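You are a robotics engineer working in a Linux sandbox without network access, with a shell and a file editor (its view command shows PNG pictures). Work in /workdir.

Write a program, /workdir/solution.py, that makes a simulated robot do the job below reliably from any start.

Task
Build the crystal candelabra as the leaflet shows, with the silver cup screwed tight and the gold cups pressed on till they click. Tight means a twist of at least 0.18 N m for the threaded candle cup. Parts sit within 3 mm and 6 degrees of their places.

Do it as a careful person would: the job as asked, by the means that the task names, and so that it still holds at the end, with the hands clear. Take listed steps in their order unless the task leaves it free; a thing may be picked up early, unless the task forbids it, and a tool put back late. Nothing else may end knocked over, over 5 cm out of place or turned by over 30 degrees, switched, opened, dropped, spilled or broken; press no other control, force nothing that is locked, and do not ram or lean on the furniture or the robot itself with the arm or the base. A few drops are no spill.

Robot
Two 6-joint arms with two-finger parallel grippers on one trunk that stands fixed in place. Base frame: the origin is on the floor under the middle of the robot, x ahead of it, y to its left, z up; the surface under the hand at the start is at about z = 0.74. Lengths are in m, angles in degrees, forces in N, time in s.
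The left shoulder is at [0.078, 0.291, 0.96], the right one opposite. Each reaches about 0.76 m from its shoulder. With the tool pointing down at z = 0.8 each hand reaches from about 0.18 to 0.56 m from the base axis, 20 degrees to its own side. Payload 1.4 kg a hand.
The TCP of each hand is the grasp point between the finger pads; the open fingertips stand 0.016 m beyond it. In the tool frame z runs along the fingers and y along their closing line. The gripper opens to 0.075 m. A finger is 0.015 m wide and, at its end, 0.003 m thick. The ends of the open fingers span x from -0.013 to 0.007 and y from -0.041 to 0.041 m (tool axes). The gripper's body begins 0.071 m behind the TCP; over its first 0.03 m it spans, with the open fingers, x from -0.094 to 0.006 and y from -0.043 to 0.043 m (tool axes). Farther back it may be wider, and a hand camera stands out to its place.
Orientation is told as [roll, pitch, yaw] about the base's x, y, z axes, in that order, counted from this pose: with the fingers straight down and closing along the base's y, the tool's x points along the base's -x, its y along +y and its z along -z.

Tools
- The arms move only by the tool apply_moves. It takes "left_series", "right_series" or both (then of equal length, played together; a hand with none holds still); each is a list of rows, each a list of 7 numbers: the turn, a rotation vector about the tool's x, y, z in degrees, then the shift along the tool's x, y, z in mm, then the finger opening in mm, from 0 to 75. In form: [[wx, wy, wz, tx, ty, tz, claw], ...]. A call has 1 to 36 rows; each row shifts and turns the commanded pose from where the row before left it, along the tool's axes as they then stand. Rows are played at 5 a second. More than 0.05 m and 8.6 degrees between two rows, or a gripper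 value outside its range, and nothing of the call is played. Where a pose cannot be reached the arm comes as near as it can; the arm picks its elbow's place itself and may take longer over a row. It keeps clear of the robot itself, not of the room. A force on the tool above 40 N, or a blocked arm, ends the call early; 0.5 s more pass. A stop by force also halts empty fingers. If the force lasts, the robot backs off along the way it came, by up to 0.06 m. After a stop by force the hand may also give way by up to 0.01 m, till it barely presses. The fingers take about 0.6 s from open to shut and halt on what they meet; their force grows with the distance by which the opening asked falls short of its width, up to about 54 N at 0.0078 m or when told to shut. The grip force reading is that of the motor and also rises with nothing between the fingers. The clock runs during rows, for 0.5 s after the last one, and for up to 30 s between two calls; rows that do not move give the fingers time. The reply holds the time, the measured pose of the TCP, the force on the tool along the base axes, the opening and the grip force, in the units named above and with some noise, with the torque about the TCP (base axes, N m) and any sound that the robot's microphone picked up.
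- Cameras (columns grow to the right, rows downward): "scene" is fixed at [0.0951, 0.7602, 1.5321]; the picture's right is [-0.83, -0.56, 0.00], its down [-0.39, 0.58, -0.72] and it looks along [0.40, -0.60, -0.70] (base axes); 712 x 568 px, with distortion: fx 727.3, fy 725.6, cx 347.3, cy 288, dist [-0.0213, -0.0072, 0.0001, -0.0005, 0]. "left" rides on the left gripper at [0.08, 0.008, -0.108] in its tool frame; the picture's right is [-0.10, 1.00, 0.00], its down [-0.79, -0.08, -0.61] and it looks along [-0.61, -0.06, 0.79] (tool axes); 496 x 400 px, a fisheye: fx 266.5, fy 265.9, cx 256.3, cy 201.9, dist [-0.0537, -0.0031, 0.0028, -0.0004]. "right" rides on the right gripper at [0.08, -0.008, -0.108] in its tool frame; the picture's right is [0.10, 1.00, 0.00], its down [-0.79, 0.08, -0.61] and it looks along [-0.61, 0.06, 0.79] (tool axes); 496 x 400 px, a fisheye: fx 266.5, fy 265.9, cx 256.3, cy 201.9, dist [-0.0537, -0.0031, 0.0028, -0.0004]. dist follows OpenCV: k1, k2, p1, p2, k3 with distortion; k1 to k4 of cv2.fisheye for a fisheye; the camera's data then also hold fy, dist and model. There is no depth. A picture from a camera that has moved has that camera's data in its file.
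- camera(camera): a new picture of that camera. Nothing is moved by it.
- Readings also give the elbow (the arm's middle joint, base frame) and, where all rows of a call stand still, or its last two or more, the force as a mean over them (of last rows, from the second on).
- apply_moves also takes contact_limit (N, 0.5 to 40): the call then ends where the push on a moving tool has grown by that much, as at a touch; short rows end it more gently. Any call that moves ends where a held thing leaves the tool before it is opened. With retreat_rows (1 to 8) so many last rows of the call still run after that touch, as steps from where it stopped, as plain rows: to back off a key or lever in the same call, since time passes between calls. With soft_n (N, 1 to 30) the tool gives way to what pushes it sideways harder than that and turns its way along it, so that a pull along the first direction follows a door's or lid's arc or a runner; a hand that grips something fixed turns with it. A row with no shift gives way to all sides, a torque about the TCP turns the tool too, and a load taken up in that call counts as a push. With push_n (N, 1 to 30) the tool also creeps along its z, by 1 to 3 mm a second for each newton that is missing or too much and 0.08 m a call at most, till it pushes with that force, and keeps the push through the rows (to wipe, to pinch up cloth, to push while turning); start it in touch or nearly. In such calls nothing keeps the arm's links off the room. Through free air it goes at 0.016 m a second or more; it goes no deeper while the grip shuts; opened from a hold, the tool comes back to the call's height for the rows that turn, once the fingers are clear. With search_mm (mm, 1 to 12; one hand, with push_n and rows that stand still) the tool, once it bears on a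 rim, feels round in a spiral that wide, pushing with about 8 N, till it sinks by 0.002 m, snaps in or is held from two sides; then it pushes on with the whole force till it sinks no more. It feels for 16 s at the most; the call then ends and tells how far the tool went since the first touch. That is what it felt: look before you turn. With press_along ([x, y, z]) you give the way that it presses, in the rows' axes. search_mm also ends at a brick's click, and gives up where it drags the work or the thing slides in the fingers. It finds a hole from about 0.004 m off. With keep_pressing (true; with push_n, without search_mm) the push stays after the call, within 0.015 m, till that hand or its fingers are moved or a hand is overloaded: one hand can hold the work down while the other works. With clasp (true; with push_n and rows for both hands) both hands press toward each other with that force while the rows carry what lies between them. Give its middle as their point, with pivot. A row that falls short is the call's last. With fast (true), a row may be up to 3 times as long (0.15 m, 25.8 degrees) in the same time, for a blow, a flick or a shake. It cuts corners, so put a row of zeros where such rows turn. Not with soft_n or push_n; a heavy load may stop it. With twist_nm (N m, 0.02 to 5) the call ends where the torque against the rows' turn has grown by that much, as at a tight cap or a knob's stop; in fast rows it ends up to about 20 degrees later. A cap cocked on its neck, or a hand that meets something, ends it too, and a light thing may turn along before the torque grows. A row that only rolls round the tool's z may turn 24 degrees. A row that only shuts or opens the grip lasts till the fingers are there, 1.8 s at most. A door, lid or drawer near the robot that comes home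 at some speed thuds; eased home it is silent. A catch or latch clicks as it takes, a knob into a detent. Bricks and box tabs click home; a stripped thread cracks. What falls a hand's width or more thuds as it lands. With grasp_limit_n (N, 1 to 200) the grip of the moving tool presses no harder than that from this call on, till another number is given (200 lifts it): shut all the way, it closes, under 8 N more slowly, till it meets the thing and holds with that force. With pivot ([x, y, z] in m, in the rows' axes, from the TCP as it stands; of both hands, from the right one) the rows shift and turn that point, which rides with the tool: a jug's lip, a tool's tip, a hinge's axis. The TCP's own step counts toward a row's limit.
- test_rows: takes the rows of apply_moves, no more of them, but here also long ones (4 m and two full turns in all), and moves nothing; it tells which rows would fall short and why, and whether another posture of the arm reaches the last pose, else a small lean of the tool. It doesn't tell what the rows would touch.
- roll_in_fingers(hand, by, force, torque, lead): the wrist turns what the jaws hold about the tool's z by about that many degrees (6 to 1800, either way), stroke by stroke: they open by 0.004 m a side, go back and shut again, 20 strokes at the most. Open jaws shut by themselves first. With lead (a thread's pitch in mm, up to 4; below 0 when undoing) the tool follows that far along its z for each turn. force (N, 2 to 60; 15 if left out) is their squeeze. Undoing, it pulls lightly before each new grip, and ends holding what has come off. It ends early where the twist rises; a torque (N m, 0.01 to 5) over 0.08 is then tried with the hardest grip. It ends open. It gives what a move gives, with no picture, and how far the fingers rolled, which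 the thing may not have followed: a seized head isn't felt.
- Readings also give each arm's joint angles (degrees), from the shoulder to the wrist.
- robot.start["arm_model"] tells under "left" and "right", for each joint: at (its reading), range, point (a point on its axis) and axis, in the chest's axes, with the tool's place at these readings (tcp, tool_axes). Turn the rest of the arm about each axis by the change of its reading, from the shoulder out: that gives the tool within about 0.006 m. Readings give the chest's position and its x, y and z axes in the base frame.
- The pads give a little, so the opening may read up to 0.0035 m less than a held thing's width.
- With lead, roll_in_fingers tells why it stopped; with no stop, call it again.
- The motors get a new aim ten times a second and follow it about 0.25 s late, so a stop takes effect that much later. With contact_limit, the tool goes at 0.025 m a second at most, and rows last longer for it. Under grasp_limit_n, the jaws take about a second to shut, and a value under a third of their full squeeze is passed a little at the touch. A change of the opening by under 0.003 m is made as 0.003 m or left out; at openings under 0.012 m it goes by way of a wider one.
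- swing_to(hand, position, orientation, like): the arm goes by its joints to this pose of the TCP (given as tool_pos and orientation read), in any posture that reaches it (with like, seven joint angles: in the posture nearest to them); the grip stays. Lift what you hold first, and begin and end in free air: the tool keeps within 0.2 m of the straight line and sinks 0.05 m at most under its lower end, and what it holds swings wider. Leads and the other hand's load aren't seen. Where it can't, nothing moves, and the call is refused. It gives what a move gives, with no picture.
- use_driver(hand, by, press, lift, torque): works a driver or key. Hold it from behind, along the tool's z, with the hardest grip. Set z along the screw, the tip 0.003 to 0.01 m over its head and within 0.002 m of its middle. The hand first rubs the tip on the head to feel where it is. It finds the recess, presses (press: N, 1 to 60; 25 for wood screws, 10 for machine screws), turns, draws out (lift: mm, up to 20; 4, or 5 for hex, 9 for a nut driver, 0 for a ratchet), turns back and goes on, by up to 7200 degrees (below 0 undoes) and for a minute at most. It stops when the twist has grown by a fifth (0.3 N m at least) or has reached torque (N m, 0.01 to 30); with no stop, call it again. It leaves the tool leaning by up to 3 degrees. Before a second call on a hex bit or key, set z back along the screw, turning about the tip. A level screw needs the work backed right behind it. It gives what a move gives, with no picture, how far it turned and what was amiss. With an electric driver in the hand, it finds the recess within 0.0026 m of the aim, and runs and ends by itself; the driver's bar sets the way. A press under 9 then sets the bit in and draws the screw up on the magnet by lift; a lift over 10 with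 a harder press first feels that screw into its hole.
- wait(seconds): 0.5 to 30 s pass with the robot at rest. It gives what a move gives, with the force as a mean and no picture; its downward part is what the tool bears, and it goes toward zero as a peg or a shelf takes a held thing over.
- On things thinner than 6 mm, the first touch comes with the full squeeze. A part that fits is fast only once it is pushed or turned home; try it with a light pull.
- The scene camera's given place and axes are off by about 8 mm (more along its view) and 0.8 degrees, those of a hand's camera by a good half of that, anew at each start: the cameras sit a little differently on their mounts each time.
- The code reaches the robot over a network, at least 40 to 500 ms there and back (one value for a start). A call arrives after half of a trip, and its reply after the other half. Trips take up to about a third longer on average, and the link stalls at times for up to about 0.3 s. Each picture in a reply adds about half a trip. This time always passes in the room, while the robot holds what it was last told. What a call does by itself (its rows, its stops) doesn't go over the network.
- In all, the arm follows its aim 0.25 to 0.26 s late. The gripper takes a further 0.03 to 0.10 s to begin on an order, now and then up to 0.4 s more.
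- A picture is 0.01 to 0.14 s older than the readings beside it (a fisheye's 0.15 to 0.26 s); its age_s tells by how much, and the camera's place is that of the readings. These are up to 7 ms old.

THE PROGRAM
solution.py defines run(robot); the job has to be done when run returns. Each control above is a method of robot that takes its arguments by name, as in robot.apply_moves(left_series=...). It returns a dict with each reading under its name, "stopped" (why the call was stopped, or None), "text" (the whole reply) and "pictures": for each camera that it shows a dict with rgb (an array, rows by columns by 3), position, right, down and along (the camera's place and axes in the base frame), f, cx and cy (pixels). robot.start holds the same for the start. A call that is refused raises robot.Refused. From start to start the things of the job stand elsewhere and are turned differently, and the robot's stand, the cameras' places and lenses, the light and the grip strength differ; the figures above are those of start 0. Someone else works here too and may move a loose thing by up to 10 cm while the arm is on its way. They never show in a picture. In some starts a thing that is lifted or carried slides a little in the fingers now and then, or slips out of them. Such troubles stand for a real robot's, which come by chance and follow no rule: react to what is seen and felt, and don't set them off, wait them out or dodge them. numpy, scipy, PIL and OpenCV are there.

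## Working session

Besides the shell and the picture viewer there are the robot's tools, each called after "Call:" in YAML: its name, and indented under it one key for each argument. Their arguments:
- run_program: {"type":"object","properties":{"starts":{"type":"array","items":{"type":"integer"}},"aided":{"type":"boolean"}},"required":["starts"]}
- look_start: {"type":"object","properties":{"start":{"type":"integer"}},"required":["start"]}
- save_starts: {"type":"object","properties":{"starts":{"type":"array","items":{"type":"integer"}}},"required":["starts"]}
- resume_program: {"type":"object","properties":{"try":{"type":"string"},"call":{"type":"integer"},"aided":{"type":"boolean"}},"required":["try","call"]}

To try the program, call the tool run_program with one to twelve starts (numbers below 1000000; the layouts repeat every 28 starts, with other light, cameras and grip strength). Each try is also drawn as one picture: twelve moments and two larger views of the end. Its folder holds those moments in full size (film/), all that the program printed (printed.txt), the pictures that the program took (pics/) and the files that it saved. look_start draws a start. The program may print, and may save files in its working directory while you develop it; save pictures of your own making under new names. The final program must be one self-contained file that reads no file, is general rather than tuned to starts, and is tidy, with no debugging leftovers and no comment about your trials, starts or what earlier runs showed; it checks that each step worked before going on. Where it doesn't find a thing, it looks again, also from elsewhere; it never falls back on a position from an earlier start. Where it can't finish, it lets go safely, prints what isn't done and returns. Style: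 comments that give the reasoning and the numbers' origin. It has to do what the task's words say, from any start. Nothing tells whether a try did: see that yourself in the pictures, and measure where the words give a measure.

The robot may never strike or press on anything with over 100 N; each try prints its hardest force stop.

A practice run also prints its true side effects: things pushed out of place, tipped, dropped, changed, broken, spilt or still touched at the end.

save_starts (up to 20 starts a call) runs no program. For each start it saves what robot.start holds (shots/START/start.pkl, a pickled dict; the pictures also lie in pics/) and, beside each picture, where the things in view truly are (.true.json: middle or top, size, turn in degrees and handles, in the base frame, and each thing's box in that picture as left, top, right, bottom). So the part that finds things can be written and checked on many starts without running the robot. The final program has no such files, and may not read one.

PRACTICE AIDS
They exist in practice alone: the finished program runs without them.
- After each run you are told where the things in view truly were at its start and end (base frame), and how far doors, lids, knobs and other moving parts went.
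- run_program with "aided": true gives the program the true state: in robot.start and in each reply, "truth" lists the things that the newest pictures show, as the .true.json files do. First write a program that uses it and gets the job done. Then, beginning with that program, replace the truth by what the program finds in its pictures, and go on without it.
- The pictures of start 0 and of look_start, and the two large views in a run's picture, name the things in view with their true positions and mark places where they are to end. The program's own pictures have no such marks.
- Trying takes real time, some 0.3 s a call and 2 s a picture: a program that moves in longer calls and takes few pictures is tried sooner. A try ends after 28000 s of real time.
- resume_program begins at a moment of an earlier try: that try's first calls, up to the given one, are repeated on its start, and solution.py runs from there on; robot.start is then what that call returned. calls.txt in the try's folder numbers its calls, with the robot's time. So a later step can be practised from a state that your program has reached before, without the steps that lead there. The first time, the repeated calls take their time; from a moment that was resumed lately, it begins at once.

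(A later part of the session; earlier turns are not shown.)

Call:
run_program:
  starts: [5,6,7,8,9,10]

```text
start 5: the program ran to its end; ended at 1317 s after 744 calls; force stops 0; side effects: none; picture: runs/039_start5/film.png
truly, at the start (base frame, m): candelabra foot middle [0.525, -0.055, 0.825], turned 91.0 degrees; large crystal ball middle [0.279, 0.397, 0.757], turned 115.0 degrees; spacer ring middle [0.495, 0.084, 0.747], turned 176.0 degrees; large crystal ball middle [0.458, 0.155, 0.757], turned 0.0 degrees; cross arm middle [0.305, 0.152, 0.761], turned -77.0 degrees; small crystal ball middle [0.59, 0.487, 0.755], turned -88.0 degrees; drip dish middle [0.569, 0.114, 0.746], turned -114.0 degrees; drip dish middle [0.276, -0.168, 0.746], turned -24.0 degrees; drip dish middle [0.394, -0.306, 0.746], turned 66.0 degrees; taper candle middle [0.53, -0.216, 0.798], turned -83.0 degrees; taper candle middle [0.538, -0.278, 0.798], turned -83.0 degrees; taper candle middle [0.545, -0.339, 0.798], turned -83.0 degrees; crystal drop middle [0.45, 0.231, 0.746], turned 156.0 degrees; crystal drop middle [0.492, 0.321, 0.746], turned -163.0 degrees; crystal drop middle [0.445, 0.434, 0.746], turned 162.0 degrees; crystal drop middle [0.612, 0.293, 0.746], turned -163.0 degrees
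truly, at the end (base frame, m): candelabra foot middle [0.372, -0.07, 0.825], turned 108.0 degrees; large crystal ball middle [0.372, -0.07, 0.831], turned 5.0 degrees; spacer ring middle [0.372, -0.07, 0.807], turned 156.0 degrees; large crystal ball middle [0.371, -0.069, 0.783], turned -31.0 degrees; cross arm middle [0.372, -0.07, 0.869], turned -91.0 degrees; small crystal ball middle [0.372, -0.07, 0.879], turned -162.0 degrees; drip dish middle [0.372, -0.071, 0.9], turned -146.0 degrees; drip dish middle [0.369, -0.19, 0.882], turned -16.0 degrees; drip dish middle [0.374, 0.05, 0.882], turned 116.0 degrees; taper candle middle [0.372, -0.07, 0.971], turned -49.0 degrees; taper candle middle [0.375, 0.05, 0.947], turned -39.0 degrees; taper candle middle [0.369, -0.191, 0.947], turned -58.0 degrees; crystal drop middle [0.373, -0.01, 0.841], turned 74.0 degrees; crystal drop middle [0.371, -0.13, 0.841], turned 64.0 degrees; crystal drop middle [0.431, -0.071, 0.841], turned 6.0 degrees; crystal drop middle [0.312, -0.069, 0.841], turned -59.0 degrees









































































































































































































































































































































































































































































































































































































































































































































































































































































































































































































































































































































































































































































































































































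
















































































































































































































































































































































































































































































































































































































































































































































































































































































































































































































































































































































































END steps 19 calls 744 t 1317.3 cpu 244

start 6: the program ran to its end; ended at 1265 s after 737 calls; force stops 0; side effects: none; picture: runs/039_start6/film.png
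truly, at the start (base frame, m): candelabra foot middle [0.41, 0.09, 0.825], turned -90.0 degrees; large crystal ball middle [0.591, 0.443, 0.757], turned -154.0 degrees; spacer ring middle [0.558, -0.015, 0.747], turned 102.0 degrees; large crystal ball middle [0.274, 0.179, 0.757], turned -116.0 degrees; cross arm middle [0.246, 0.363, 0.761], turned -92.0 degrees; small crystal ball middle [0.535, 0.063, 0.755], turned -161.0 degrees; drip dish middle [0.314, -0.053, 0.746], turned -137.0 degrees; drip dish middle [0.451, -0.021, 0.746], turned -87.0 degrees; drip dish middle [0.262, -0.286, 0.746], turned 59.0 degrees; taper candle middle [0.463, -0.106, 0.798], turned -83.0 degrees; taper candle middle [0.471, -0.167, 0.798], turned -83.0 degrees; taper candle middle [0.478, -0.229, 0.798], turned -83.0 degrees; crystal drop middle [0.395, 0.254, 0.746], turned 9.0 degrees; crystal drop middle [0.538, 0.347, 0.746], turned 41.0 degrees; crystal drop middle [0.376, 0.345, 0.746], turned 18.0 degrees; crystal drop middle [0.508, 0.201, 0.746], turned 112.0 degrees
truly, at the end (base frame, m): candelabra foot middle [0.32, 0.076, 0.825], turned -65.0 degrees; large crystal ball middle [0.321, 0.076, 0.783], turned 144.0 degrees; spacer ring middle [0.32, 0.076, 0.807], turned 94.0 degrees; large crystal ball middle [0.321, 0.076, 0.831], turned -135.0 degrees; cross arm middle [0.321, 0.076, 0.869], turned -90.0 degrees; small crystal ball middle [0.321, 0.076, 0.879], turned 178.0 degrees; drip dish middle [0.32, -0.043, 0.882], turned -146.0 degrees; drip dish middle [0.322, 0.196, 0.882], turned -37.0 degrees; drip dish middle [0.321, 0.076, 0.9], turned 89.0 degrees; taper candle middle [0.32, -0.044, 0.947], turned -61.0 degrees; taper candle middle [0.321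, 0.196, 0.947], turned -41.0 degrees; taper candle middle [0.32, 0.076, 0.971], turned -40.0 degrees; crystal drop middle [0.381, 0.076, 0.841], turned 75.0 degrees; crystal drop middle [0.261, 0.076, 0.841], turned 5.0 degrees; crystal drop middle [0.321, 0.135, 0.841], turned 47.0 degrees; crystal drop middle [0.321, 0.017, 0.841], turned -31.0 degrees


























































































































































































































































































































































































































































































































































































































































































































































































































































































































































































































































































































































































































































































































































































































































































































































































































































































































































































































































































































































































































































































































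
































































































































































































































































































































END steps 19 calls 737 t 1265.4 cpu 284 
@317/s8 the drop slipped out of the left hand.
@547/s14 the gold cup is no longer where it was.

start 7: the program ran to its end; ended at 1481 s after 830 calls; force stops 0; side effects: none; picture: runs/039_start7/film.png
truly, at the start (base frame, m): candelabra foot middle [0.455, 0.094, 0.825], turned -91.0 degrees; large crystal ball middle [0.429, 0.567, 0.757], turned 108.0 degrees; spacer ring middle [0.506, 0.209, 0.747], turned -80.0 degrees; large crystal ball middle [0.707, 0.346, 0.757], turned 171.0 degrees; cross arm middle [0.303, 0.362, 0.761], turned -85.0 degrees; small crystal ball middle [0.638, 0.351, 0.755], turned -159.0 degrees; drip dish middle [0.238, -0.109, 0.746], turned 93.0 degrees; drip dish middle [0.382, -0.23, 0.746], turned -85.0 degrees; drip dish middle [0.276, -0.292, 0.746], turned -70.0 degrees; taper candle middle [0.584, -0.142, 0.798], turned -87.0 degrees; taper candle middle [0.587, -0.204, 0.798], turned -87.0 degrees; taper candle middle [0.59, -0.266, 0.798], turned -87.0 degrees; crystal drop middle [0.457, 0.392, 0.746], turned 131.0 degrees; crystal drop middle [0.429, 0.468, 0.746], turned -172.0 degrees; crystal drop middle [0.588, 0.203, 0.746], turned -146.0 degrees; crystal drop middle [0.326, 0.11, 0.746], turned 67.0 degrees
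truly, at the end (base frame, m): candelabra foot middle [0.422, 0.151, 0.825], turned -71.0 degrees; large crystal ball middle [0.421, 0.151, 0.783], turned 53.0 degrees; spacer ring middle [0.423, 0.151, 0.807], turned -91.0 degrees; large crystal ball middle [0.421, 0.151, 0.831], turned -167.0 degrees; cross arm middle [0.421, 0.151, 0.869], turned -87.0 degrees; small crystal ball middle [0.422, 0.151, 0.879], turned 173.0 degrees; drip dish middle [0.427, 0.031, 0.882], turned -176.0 degrees; drip dish middle [0.422, 0.151, 0.9], turned -51.0 degrees; drip dish middle [0.416, 0.271, 0.882], turned 1.0 degrees; taper candle middle [0.416, 0.272, 0.947], turned -54.0 degrees; taper candle middle [0.426, 0.031, 0.947], turned -49.0 degrees; taper candle middle [0.422, 0.15, 0.971], turned -41.0 degrees; crystal drop middle [0.424, 0.091, 0.841], turned 79.0 degrees; crystal drop middle [0.48, 0.154, 0.841], turned 71.0 degrees; crystal drop middle [0.361, 0.149, 0.841], turned 145.0 degrees; crystal drop middle [0.418, 0.212, 0.841], turned -109.0 degrees












































































































































































































































































































































































































































































































































































































































































































































































































































































































































































































































































































































































































































































































































































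



















































































































































































































































































































































































































































































































































































































































































































































































END steps 19 calls 830 t 1480.7 cpu 264 
@205/s2 the spacer ring does not go onto its place.
@226/s3 something tall has been moved.
@235/s3 the large ball is no longer where it was.
@244/s3 the large ball is no longer where it was.
@255/s3 out of reach of the left arm.
@427/s8 the right camera has no view of the work.
@429/s8 the right camera has no view of the work.
@451/s8 the right camera has no view of the work.

start 8: the program ran to its end; ended at 1320 s after 770 calls; force stops 0; side effects: none; picture: runs/039_start8/film.png
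truly, at the start (base frame, m): candelabra foot middle [0.466, -0.003, 0.825], turned -86.0 degrees; large crystal ball middle [0.67, 0.268, 0.757], turned -123.0 degrees; spacer ring middle [0.346, -0.205, 0.747], turned 101.0 degrees; large crystal ball middle [0.362, -0.137, 0.757], turned -98.0 degrees; cross arm middle [0.378, 0.324, 0.761], turned 84.0 degrees; small crystal ball middle [0.332, 0.126, 0.755], turned 129.0 degrees; drip dish middle [0.258, -0.092, 0.746], turned -110.0 degrees; drip dish middle [0.512, -0.129, 0.746], turned -96.0 degrees; drip dish middle [0.334, -0.452, 0.746], turned 106.0 degrees; taper candle middle [0.535, -0.232, 0.798], turned -103.0 degrees; taper candle middle [0.521, -0.293, 0.798], turned -103.0 degrees; taper candle middle [0.507, -0.353, 0.798], turned -103.0 degrees; crystal drop middle [0.638, 0.368, 0.746], turned 58.0 degrees; crystal drop middle [0.336, 0.053, 0.746], turned -74.0 degrees; crystal drop middle [0.6, 0.107, 0.746], turned -70.0 degrees; crystal drop middle [0.587, 0.192, 0.746], turned 33.0 degrees
truly, at the end (base frame, m): candelabra foot middle [0.408, 0.106, 0.825], turned -65.0 degrees; large crystal ball middle [0.408, 0.106, 0.831], turned -152.0 degrees; spacer ring middle [0.408, 0.106, 0.807], turned 130.0 degrees; large crystal ball middle [0.408, 0.107, 0.783], turned -79.0 degrees; cross arm middle [0.408, 0.106, 0.869], turned 90.0 degrees; small crystal ball middle [0.408, 0.106, 0.879], turned 68.0 degrees; drip dish middle [0.407, 0.227, 0.882], turned -25.0 degrees; drip dish middle [0.408, 0.106, 0.9], turned -63.0 degrees; drip dish middle [0.409, -0.014, 0.882], turned -174.0 degrees; taper candle middle [0.408, -0.014, 0.947], turned -69.0 degrees; taper candle middle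 [0.407, 0.226, 0.947], turned -41.0 degrees; taper candle middle [0.408, 0.106, 0.971], turned -40.0 degrees; crystal drop middle [0.408, 0.046, 0.841], turned -35.0 degrees; crystal drop middle [0.408, 0.166, 0.841], turned 67.0 degrees; crystal drop middle [0.467, 0.106, 0.841], turned -24.0 degrees; crystal drop middle [0.347, 0.106, 0.841], turned 75.0 degrees
















































































































































































































































































































































































































































































































































































































































































































































































































































































































































































































































































































































































































































































































































































































































































































































































































































































































































































































































































































































































































































































































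



































































































































































































































































































































































































END steps 19 calls 770 t 1320.4 cpu 260 
@345/s8 something tall has been moved.

start 9: the program ran to its end; ended at 1269 s after 717 calls; force stops 0; side effects: none; picture: runs/039_start9/film.png
truly, at the start (base frame, m): candelabra foot middle [0.4, -0.113, 0.825], turned 88.0 degrees; large crystal ball middle [0.776, 0.164, 0.757], turned -175.0 degrees; spacer ring middle [0.563, 0.027, 0.747], turned 115.0 degrees; large crystal ball middle [0.481, 0.134, 0.757], turned 89.0 degrees; cross arm middle [0.352, 0.157, 0.761], turned 96.0 degrees; small crystal ball middle [0.662, 0.271, 0.755], turned -143.0 degrees; drip dish middle [0.605, -0.166, 0.746], turned -106.0 degrees; drip dish middle [0.446, -0.451, 0.746], turned 178.0 degrees; drip dish middle [0.468, -0.277, 0.746], turned -45.0 degrees; taper candle middle [0.576, -0.287, 0.798], turned -90.0 degrees; taper candle middle [0.576, -0.349, 0.798], turned -90.0 degrees; taper candle middle [0.577, -0.411, 0.798], turned -90.0 degrees; crystal drop middle [0.501, 0.28, 0.746], turned -169.0 degrees; crystal drop middle [0.479, 0.387, 0.746], turned 135.0 degrees; crystal drop middle [0.55, 0.208, 0.746], turned -160.0 degrees; crystal drop middle [0.649, -0.093, 0.746], turned 136.0 degrees
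truly, at the end (base frame, m): candelabra foot middle [0.38, -0.068, 0.825], turned 106.0 degrees; large crystal ball middle [0.38, -0.068, 0.831], turned 167.0 degrees; spacer ring middle [0.38, -0.068, 0.807], turned 93.0 degrees; large crystal ball middle [0.38, -0.068, 0.783], turned 57.0 degrees; cross arm middle [0.38, -0.068, 0.869], turned 87.0 degrees; small crystal ball middle [0.38, -0.067, 0.879], turned 166.0 degrees; drip dish middle [0.375, -0.188, 0.882], turned -99.0 degrees; drip dish middle [0.381, -0.068, 0.9], turned -125.0 degrees; drip dish middle [0.386, 0.053, 0.882], turned 4.0 degrees; taper candle middle [0.381, -0.068, 0.971], turned -55.0 degrees; taper candle middle [0.385, 0.051, 0.947], turned -40.0 degrees; taper candle middle [0.375, -0.188, 0.947], turned -59.0 degrees; crystal drop middle [0.439, -0.071, 0.841], turned 57.0 degrees; crystal drop middle [0.383, -0.007, 0.841], turned 49.0 degrees; crystal drop middle [0.32, -0.065, 0.841], turned 94.0 degrees; crystal drop middle [0.377, -0.128, 0.841], turned 55.0 degrees









































































































































































































































































































































































































































































































































































































































































































































































































































































































































































































































































































































































































































































































































































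



























































































































































































































































































































































































































































































































































































































































































































































































































































































































































































































































































































END steps 19 calls 717 t 1269.4 cpu 215 
@483/s13 no room for a second hand on the silver cup.

start 10: the program ran to its end; ended at 1568 s after 843 calls; force stops 0; side effects: none; picture: runs/039_start10/film.png
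truly, at the start (base frame, m): candelabra foot middle [0.534, 0.028, 0.825], turned 90.0 degrees; large crystal ball middle [0.526, 0.147, 0.757], turned 78.0 degrees; spacer ring middle [0.397, -0.008, 0.747], turned 137.0 degrees; large crystal ball middle [0.472, -0.215, 0.757], turned -89.0 degrees; cross arm middle [0.375, 0.175, 0.761], turned -90.0 degrees; small crystal ball middle [0.617, 0.415, 0.755], turned -127.0 degrees; drip dish middle [0.382, -0.214, 0.746], turned -97.0 degrees; drip dish middle [0.278, -0.229, 0.746], turned -47.0 degrees; drip dish middle [0.376, -0.407, 0.746], turned 22.0 degrees; taper candle middle [0.573, -0.168, 0.798], turned -97.0 degrees; taper candle middle [0.566, -0.23, 0.798], turned -97.0 degrees; taper candle middle [0.558, -0.291, 0.798], turned -97.0 degrees; crystal drop middle [0.36, 0.422, 0.746], turned 43.0 degrees; crystal drop middle [0.526, 0.36, 0.746], turned -81.0 degrees; crystal drop middle [0.447, 0.382, 0.746], turned -132.0 degrees; crystal drop middle [0.299, -0.021, 0.746], turned -69.0 degrees
truly, at the end (base frame, m): candelabra foot middle [0.324, -0.038, 0.825], turned 104.0 degrees; large crystal ball middle [0.324, -0.038, 0.831], turned 36.0 degrees; spacer ring middle [0.324, -0.038, 0.807], turned 155.0 degrees; large crystal ball middle [0.325, -0.038, 0.783], turned -62.0 degrees; cross arm middle [0.324, -0.038, 0.869], turned -95.0 degrees; small crystal ball middle [0.324, -0.037, 0.879], turned 173.0 degrees; drip dish middle [0.334, 0.081, 0.882], turned -39.0 degrees; drip dish middle [0.313, -0.157, 0.882], turned -17.0 degrees; drip dish middle [0.324, -0.038, 0.9], turned 91.0 degrees; taper candle middle [0.313, -0.158, 0.947], turned -79.0 degrees; taper candle middle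 [0.334, 0.081, 0.947], turned -49.0 degrees; taper candle middle [0.324, -0.038, 0.971], turned -49.0 degrees; crystal drop middle [0.383, -0.044, 0.841], turned 6.0 degrees; crystal drop middle [0.264, -0.032, 0.841], turned 128.0 degrees; crystal drop middle [0.328, 0.022, 0.841], turned 50.0 degrees; crystal drop middle [0.318, -0.097, 0.841], turned -143.0 degrees












































































































































































































































































































































































































































































































































































































































































































































































































































































































































































































































































































































































































































































































































































































































































































































































































































































































































































































































































































































































































































































































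













































































































































































































END steps 19 calls 843 t 1567.4 cpu 251 
@235/s2 the spacer ring does not go onto its place.
@293/s2 the spacer ring does not go onto its place.
@293/s2 no room to set the spacer ring down.
@345/s4 no free way for the left arm.
@346/s4 no free way for the left arm.
```

```bash
cd /workdir; ls; ls src tmp | head -100; wc -l src/*; cat src/x_dev.py; cat tmp/build.sh; cat tmp/lg.sh
```

```text
old
pics
runs
shots
solution.py
src
start0
tmp
src:
00_head.py
10_kin.py
20_cam.py
30_shapes.py
32_parts.py
40_fit.py
45_calib.py
47_chart.py
50_motion.py
55_grips.py
60_rig.py
62_survey.py
64_handle.py
66_seat.py
70_build.py
x_base.py
x_dev.py

tmp:
CK
a.png
a0.png
a14.png
b.png
bl.py
body.py
body2.py
bodydata.pkl
build.sh
c.py
c1.py
c1.txt
c2.txt
cal0.pkl
cal1.pkl
cal14.pkl
camm.py
ch.py
ch2.py
chk.py
ck.py
ck_foot.pkl
ck_ring.pkl
dbg.py
e10.py
e11.py
e12.py
e13.py
e14.py
e15.py
e2.py
e3.py
e4.py
e5.py
e6.py
e7.py
e8.py
e9.py
ed.py
errm.py
f1.py
fake.py
g0.png
g12.png
g16.png
g20.png
g24.png
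g4.png
g8.png
gold17.pkl
kin0.py
lay.py
lg.sh
lib.py
mos.py
pl.py
poses.py
prof.py
rng.py
s0.log
s1.log
s1.txt
s2.txt
sfm.py
shapefit.py
sheet.py
sitemap.py
st1.py
stock.py
sv.py
t.py
t1.py
t2.py
t3.py
t4.py
tk.py
top.py
view.py
vox0.npy
    12 src/00_head.py
   268 src/10_kin.py
    74 src/20_cam.py
   177 src/30_shapes.py
    71 src/32_parts.py
   172 src/40_fit.py
   115 src/45_calib.py
   161 src/47_chart.py
   267 src/50_motion.py
   166 src/55_grips.py
   131 src/60_rig.py
   213 src/62_survey.py
   238 src/64_handle.py
   307 src/66_seat.py
   229 src/70_build.py
    78 src/x_base.py
   130 src/x_dev.py
  2809 total

# ---------------- development harness (never part of the final program) ----------------
import pickle, os, time, traceback
np.set_printoptions(precision=2,suppress=True,linewidth=170)
SHAPES={s.name:s for s in COLOURS}
class Counted:
    def __init__(s,robot,n=0): s.r,s.n,s.start,s.pics,s.spent=robot,n,robot.start,[],0.
    def __getattr__(s,name):
        if name=='Refused': return s.r.Refused
        def f(**kw):
            t=time.time();r=getattr(s.r,name)(**kw);s.n+=1;s.spent+=time.time()-t
            if name!='camera' and name!='test_rows':
                extra=[l for l in r['text'].split('\n') if not l.startswith(('t:','left_','right_','chest','left joints','right joints'))]
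                if extra: print(f'   [{s.n}] {name}:',' | '.join(extra))
            return r
        return f
def P2(p): return None if p is None else (p.R,p.p)
def snapshot(rig,**more):
    allp=rig.parts+rig.lost+[r for p in rig.lost for r,_ in p.riders]
    ix=lambda p:None if p is None else allp.index(p)
    def enc(p):
        return dict(host=ix(p.host),built=p.built,place=p.place,fast=p.fast,score=p.score,misses=p.misses,home=p.home and (P2(p.home[0]),ix(p.home[1])),riders=[(ix(r),P2(q)) for r,q in p.riders] if p in rig.lost else [])
    return dict(n=rig.robot.n,parts=[(p.shape.name,P2(p.pose),enc(p)) for p in allp],counts=(len(rig.parts),len(rig.lost)),clutter=rig.clutter,barred=np.packbits(rig.barred) if np.ndim(rig.barred) else None,
        ghost=[(b.shape.name,P2(b.pose)) for b in getattr(rig,'ghost',[])],build={k:ix(p) for k,p in getattr(rig,'build',{}).items()},
        arms={h:dict(err=a.model.errors,aim=P2(a.aim),claw=a.claw,load=a.load,held=ix(a.held),in_hand=P2(a.in_hand),width=a.width,g=a.held and (P2(a.grip.tool),)+tuple(a.grip)[1:]) for h,a in rig.arms.items()},reading={k:v for k,v in rig.reading.items() if k not in('pictures','truth')},**more)
def restore(rig,d):
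    allp=[]
    for n,p,v in d['parts']: allp.append(Part(SHAPES[n],p and Pose(*p)));vars(allp[-1]).update(v)
    at=lambda i:None if i is None else allp[i]
    for p in allp: p.host=at(p.host);p.home=p.home and (Pose(*p.home[0]),at(p.home[1]));p.riders=[(at(i),Pose(*q)) for i,q in p.riders]
    a,b=d.get('counts',(len(allp),0));rig.parts,rig.lost=allp[:a],allp[a:a+b]
    if 'counts' not in d:
        for p in allp:
            if p.shape is CANDLE: p.host=[q for q in allp if q.shape is CANDLE_BLOCK][0]
    if d.get('barred') is not None: rig.barred=np.unpackbits(d['barred'])[:Chart.CELLS[...,0].size].reshape(Chart.CELLS.shape[:2])>0
    rig.clutter=d['clutter'];rig.ghost=[Body(SHAPES[n],Pose(*p)) for n,p in d.get('ghost',[])];B=d.get('build',[]);rig.build={k:at(i) for k,i in (B.items() if isinstance(B,dict) else enumerate(B))}
    for k,p in rig.build.items():
        if k and p.place is None: p.place=np.array(STEPS[k][2])*MM
    if 'reading' in d: rig.reading=d['reading']
    for h,a in rig.arms.items():
        e=d['arms'][h];a.model.set(e['err'])
        if 'aim' in e:
            a.aim,a.claw,a.load=Pose(*e['aim']),e['claw'],e['load']
            if e['held'] is not None and 'g' in e: a.held=at(e['held']);a.in_hand=Pose(*e['in_hand']);a.width=e['width'];a.grip=Grip(Pose(*e['g'][0]),*e['g'][1:])
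    rig.robot.n=d.get('n',0)
def checkpoint(rig,name,**more):
    pickle.dump(snapshot(rig,**more),open(f'ck_{name}.pkl','wb'));print(f'== checkpoint {name} at call {rig.robot.n} t={rig.reading["t"]}')
def overlay(p,bodies,others=(),size=400,zoom=None,centre=None,gain=1.3,draw=True):
    c=p.project(bodies[0].middle if centre is None else centre)
    r=zoom or min(150,max(14,1.25*bodies[0].shape.radius*p.focal[0]/norm(bodies[0].middle-p.camera.p)))
    k=size/(2*r);M=np.array([[-k,0,size/2+k*c[0]],[0,-k,size/2+k*c[1]]])
    im=cv2.warpAffine(np.clip(p.rgb*gain,0,255).astype('u1'),M,(size,size),flags=cv2.INTER_CUBIC)
    if draw:
        pts,t,w=visible_edges(bodies,p,list(others))
        for x in p.project(pts)@M[:,:2].T+M[:,2]: cv2.circle(im,(int(x[0]*8),int(x[1]*8)),5,(0,255,0),-1,cv2.LINE_AA,3)
    return im
DEV={'n':0,'rig':None}
_picture=Rig.picture
def picture(self,arm):
    data=self.robot.camera(camera=arm.hand)['pictures'][arm.hand]
    p=Picture(data,arm.model,arm.gap,arm.other.bodies(),arm.load);p.n=self.robot.n;DEV['rig']=self
    os.makedirs('raw',exist_ok=True)
    d=snapshot(self,data=data,hand=arm.hand);d['clutter']=d['barred']=None
    pickle.dump(d,open(f'raw/{p.n:04d}.pkl','wb'))
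    return p
Rig.picture=picture
_fit=fit
def fit(guesses,pictures,others=(),**kw):
    out=_fit(guesses,pictures,others,**kw)
    if DEV['rig'] is not None and len(pictures)<=3 and not DEV.get('quiet'):
        os.makedirs('dbg',exist_ok=True)
        print(f'   fit@{[p.n for p in pictures]}','; '.join(f"{g.bodies[0].shape.name} s={g.score:.2f} n={g.seen:.0f} d={(g.free@g.state)[3:]/MM} r={(g.free@g.state)[:3]/DEG}" for g in guesses))
        for p,nu in zip(pictures,out):
            keep=p.camera;p.camera=Pose(turn(-nu[:3])@keep.R,keep.p-nu[3:])
            im=overlay(p,[b for g in guesses for b in g.bodies],others,size=320,zoom=None if len(guesses)==1 else 65 if guesses[-1].within<1 else 170);p.camera=keep
            cv2.putText(im,f'{p.n} {p.hand[0]} '+' '.join(f'{g.score:.2f}' for g in guesses),(3,14),0,.5,(255,255,0),1,cv2.LINE_AA)
            DEV['n']+=1;cv2.imwrite(f'dbg/{p.n:04d}_{DEV["n"]:03d}.jpg',im[:,:,::-1],[1,93])
    return out

def jlag(a): return (inverse(a.model.stated,a.aim)-inverse(a.model.stated,a.command(a.q,a.load)))/DEG
def tell(a,tag): print(f'   {tag}: lag',a.lag[3:]/MM,'jlag',jlag(a),'tau',load_torque(a.model.base,a.q,a.load)[1:5],'F',a.reading('contact_force'),'gap',round(a.gap/MM,1))

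def wrap_method(cls,name,before=None,after=None):
    f=getattr(cls,name)
    def g(self,*a,**k):
        if before: before(self,*a,**k)
        r=f(self,*a,**k)
        if after: after(self,r,*a,**k)
        return r
    setattr(cls,name,g)
def say(rig,*a): print(f'[{rig.robot.n}]',*a)
def rs(r): return f"{r.part} at {r.part.middle[:2]} {r.arm.hand} cost {r.cost:.1f} pitch {r.grip.pitch} z{r.grip.place[2]/MM:.0f} spot {r.grip.spot[::2]/MM} lean {np.arccos(-r.tool.axis[2])/DEG:.0f} lift {r.lift/MM:.1f}"
wrap_method(Handler,'take',lambda s,r:say(s,'TAKE',rs(r)))
wrap_method(Handler,'close_on',None,lambda s,r,a,p,g:say(s,'closed',r,round(a.gap/MM,1),'lag',a.lag[3:]/MM))
wrap_method(Handler,'hand_over',lambda s,*a:say(s,'HANDOVER'))
wrap_method(Handler,'set_down',lambda s,a,*x,**k:say(s,'SETDOWN',a.held),lambda s,r,a,*x,**k:say(s,'set down',a.tool.p))
wrap_method(Surveyor,'look_near',lambda s,spot:say(s,'LOOKNEAR',spot,[str(p) for p in s.lost]),lambda s,r,spot:say(s,'still lost',[str(p) for p in s.lost]))
wrap_method(Surveyor,'look_round',lambda s:say(s,'LOOKROUND',[str(p) for p in s.lost]))
wrap_method(Rig,'regain',None,lambda s,r,p,pose,host=None:s.robot.n>79 and say(s,'regain',p,p.middle,p.pose.axis,round(p.score,2)))
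wrap_method(Fitter,'lower',None,lambda s,r,a,d,step:say(s,f'lower {d/MM:.1f} short {r/MM:.1f} lag',a.lag[3:]/MM,'z',round((a.held.pose.p[2]-TABLE)/MM,1)))
wrap_method(Fitter,'line_up',lambda s,a,seat,aside:say(s,'line_up',a.hand,aside/MM),lambda s,r,a,seat,aside:say(s,'lined',(a.held.pose.p-r.pose@seat.mouth)/MM,'tilt',round(angle_between(a.held.pose.axis,UP)/DEG,1)))
wrap_method(Fitter,'locate',None,lambda s,r,p,seat,pics:say(s,'locate',p,round(r[0],2),r[1]/MM,round(angle_between(p.pose.axis,UP)/DEG,1)))
wrap_method(Fitter,'sits',None,lambda s,r,p,seat,pics:r or say(s,'NOTSEATED',p))
wrap_method(Builder,'recover',lambda s,keep:say(s,'RECOVER',keep))
wrap_method(Builder,'do_step',lambda s,k:print('#####',k,STEPS[k][0].name),lambda s,r,k:checkpoint(s,f'{k+1:02d}'))
wrap_method(Builder,'inspect',lambda s:say(s,'INSPECT'))
wrap_method(Surveyor,'survey',None,lambda s,r:(checkpoint(s,'00'),print('found',' '.join(f'{p.shape.name[:4]}{p.score:.2f}' for p in s.parts),'lost',[str(p) for p in s.lost])))
def _stock(s,pics): DEV['quiet']=1
wrap_method(Surveyor,'take_stock',_stock,lambda s,r,p:DEV.update(quiet=0))
wrap_method(Surveyor,'seek',_stock,lambda s,r,p:DEV.update(quiet=0))
CK=open('/workdir/tmp/CK').read().strip()
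import builtins,sys
NOTES=[]
def print(*a,**k):
    t=' '.join(map(str,a))
    if t.startswith(('Trouble','Giving up')):
        NOTES.append(f'@{DEV["b"].robot.n}/s{len(DEV["b"].build)} '+t.replace('Trouble: ',''))
        e=sys.exc_info()[1]
        if e and not isinstance(e,Trouble): traceback.print_exc(file=sys.stdout)
    builtins.print(*a,**k)
_run,_init,_survey=run,Builder.__init__,Builder.survey
def _i(s,robot): _init(s,robot);DEV['b']=s
Builder.__init__=_i
if CK: Builder.survey=lambda s:restore(s,pickle.load(open(CK,'rb')))
def run(robot):
    try: _run(Counted(robot))
    except Exception: traceback.print_exc(file=sys.stdout)
    b=DEV['b']
    builtins.print('\n'*3000)
    builtins.print('END steps',len(b.build),'calls',b.robot.n,'t',b.reading['t'],'cpu',round(time.process_time()),'\n'+'\n'.join(NOTES[:14]))
#!/bin/bash
# build.sh [extra files...]: solution.py = numbered modules + extras
cd /workdir && cat src/[0-9]*.py "$@" > solution.py && python3 -c "compile(open('solution.py').read(),'s','exec')"
#!/bin/bash
# lg.sh RUN from to [f]: log lines between two call numbers (f: with the fits)
python3 - "$@" <<'P'
import sys,re,glob
run,a,b=sys.argv[1],int(sys.argv[2]),int(sys.argv[3]);n=0
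for l in open(glob.glob(f'/workdir/runs/{run}/printed.txt')[0]):
    m=re.match(r'\s*(?:fit@)?\[(\d+)',l)
    if m: n=int(m[1])
    if a<=n<=b and l.strip() and (len(sys.argv)>4 or 'fit@' not in l) and 'checkpoint' not in l: print(l.rstrip()[:230])
P
```

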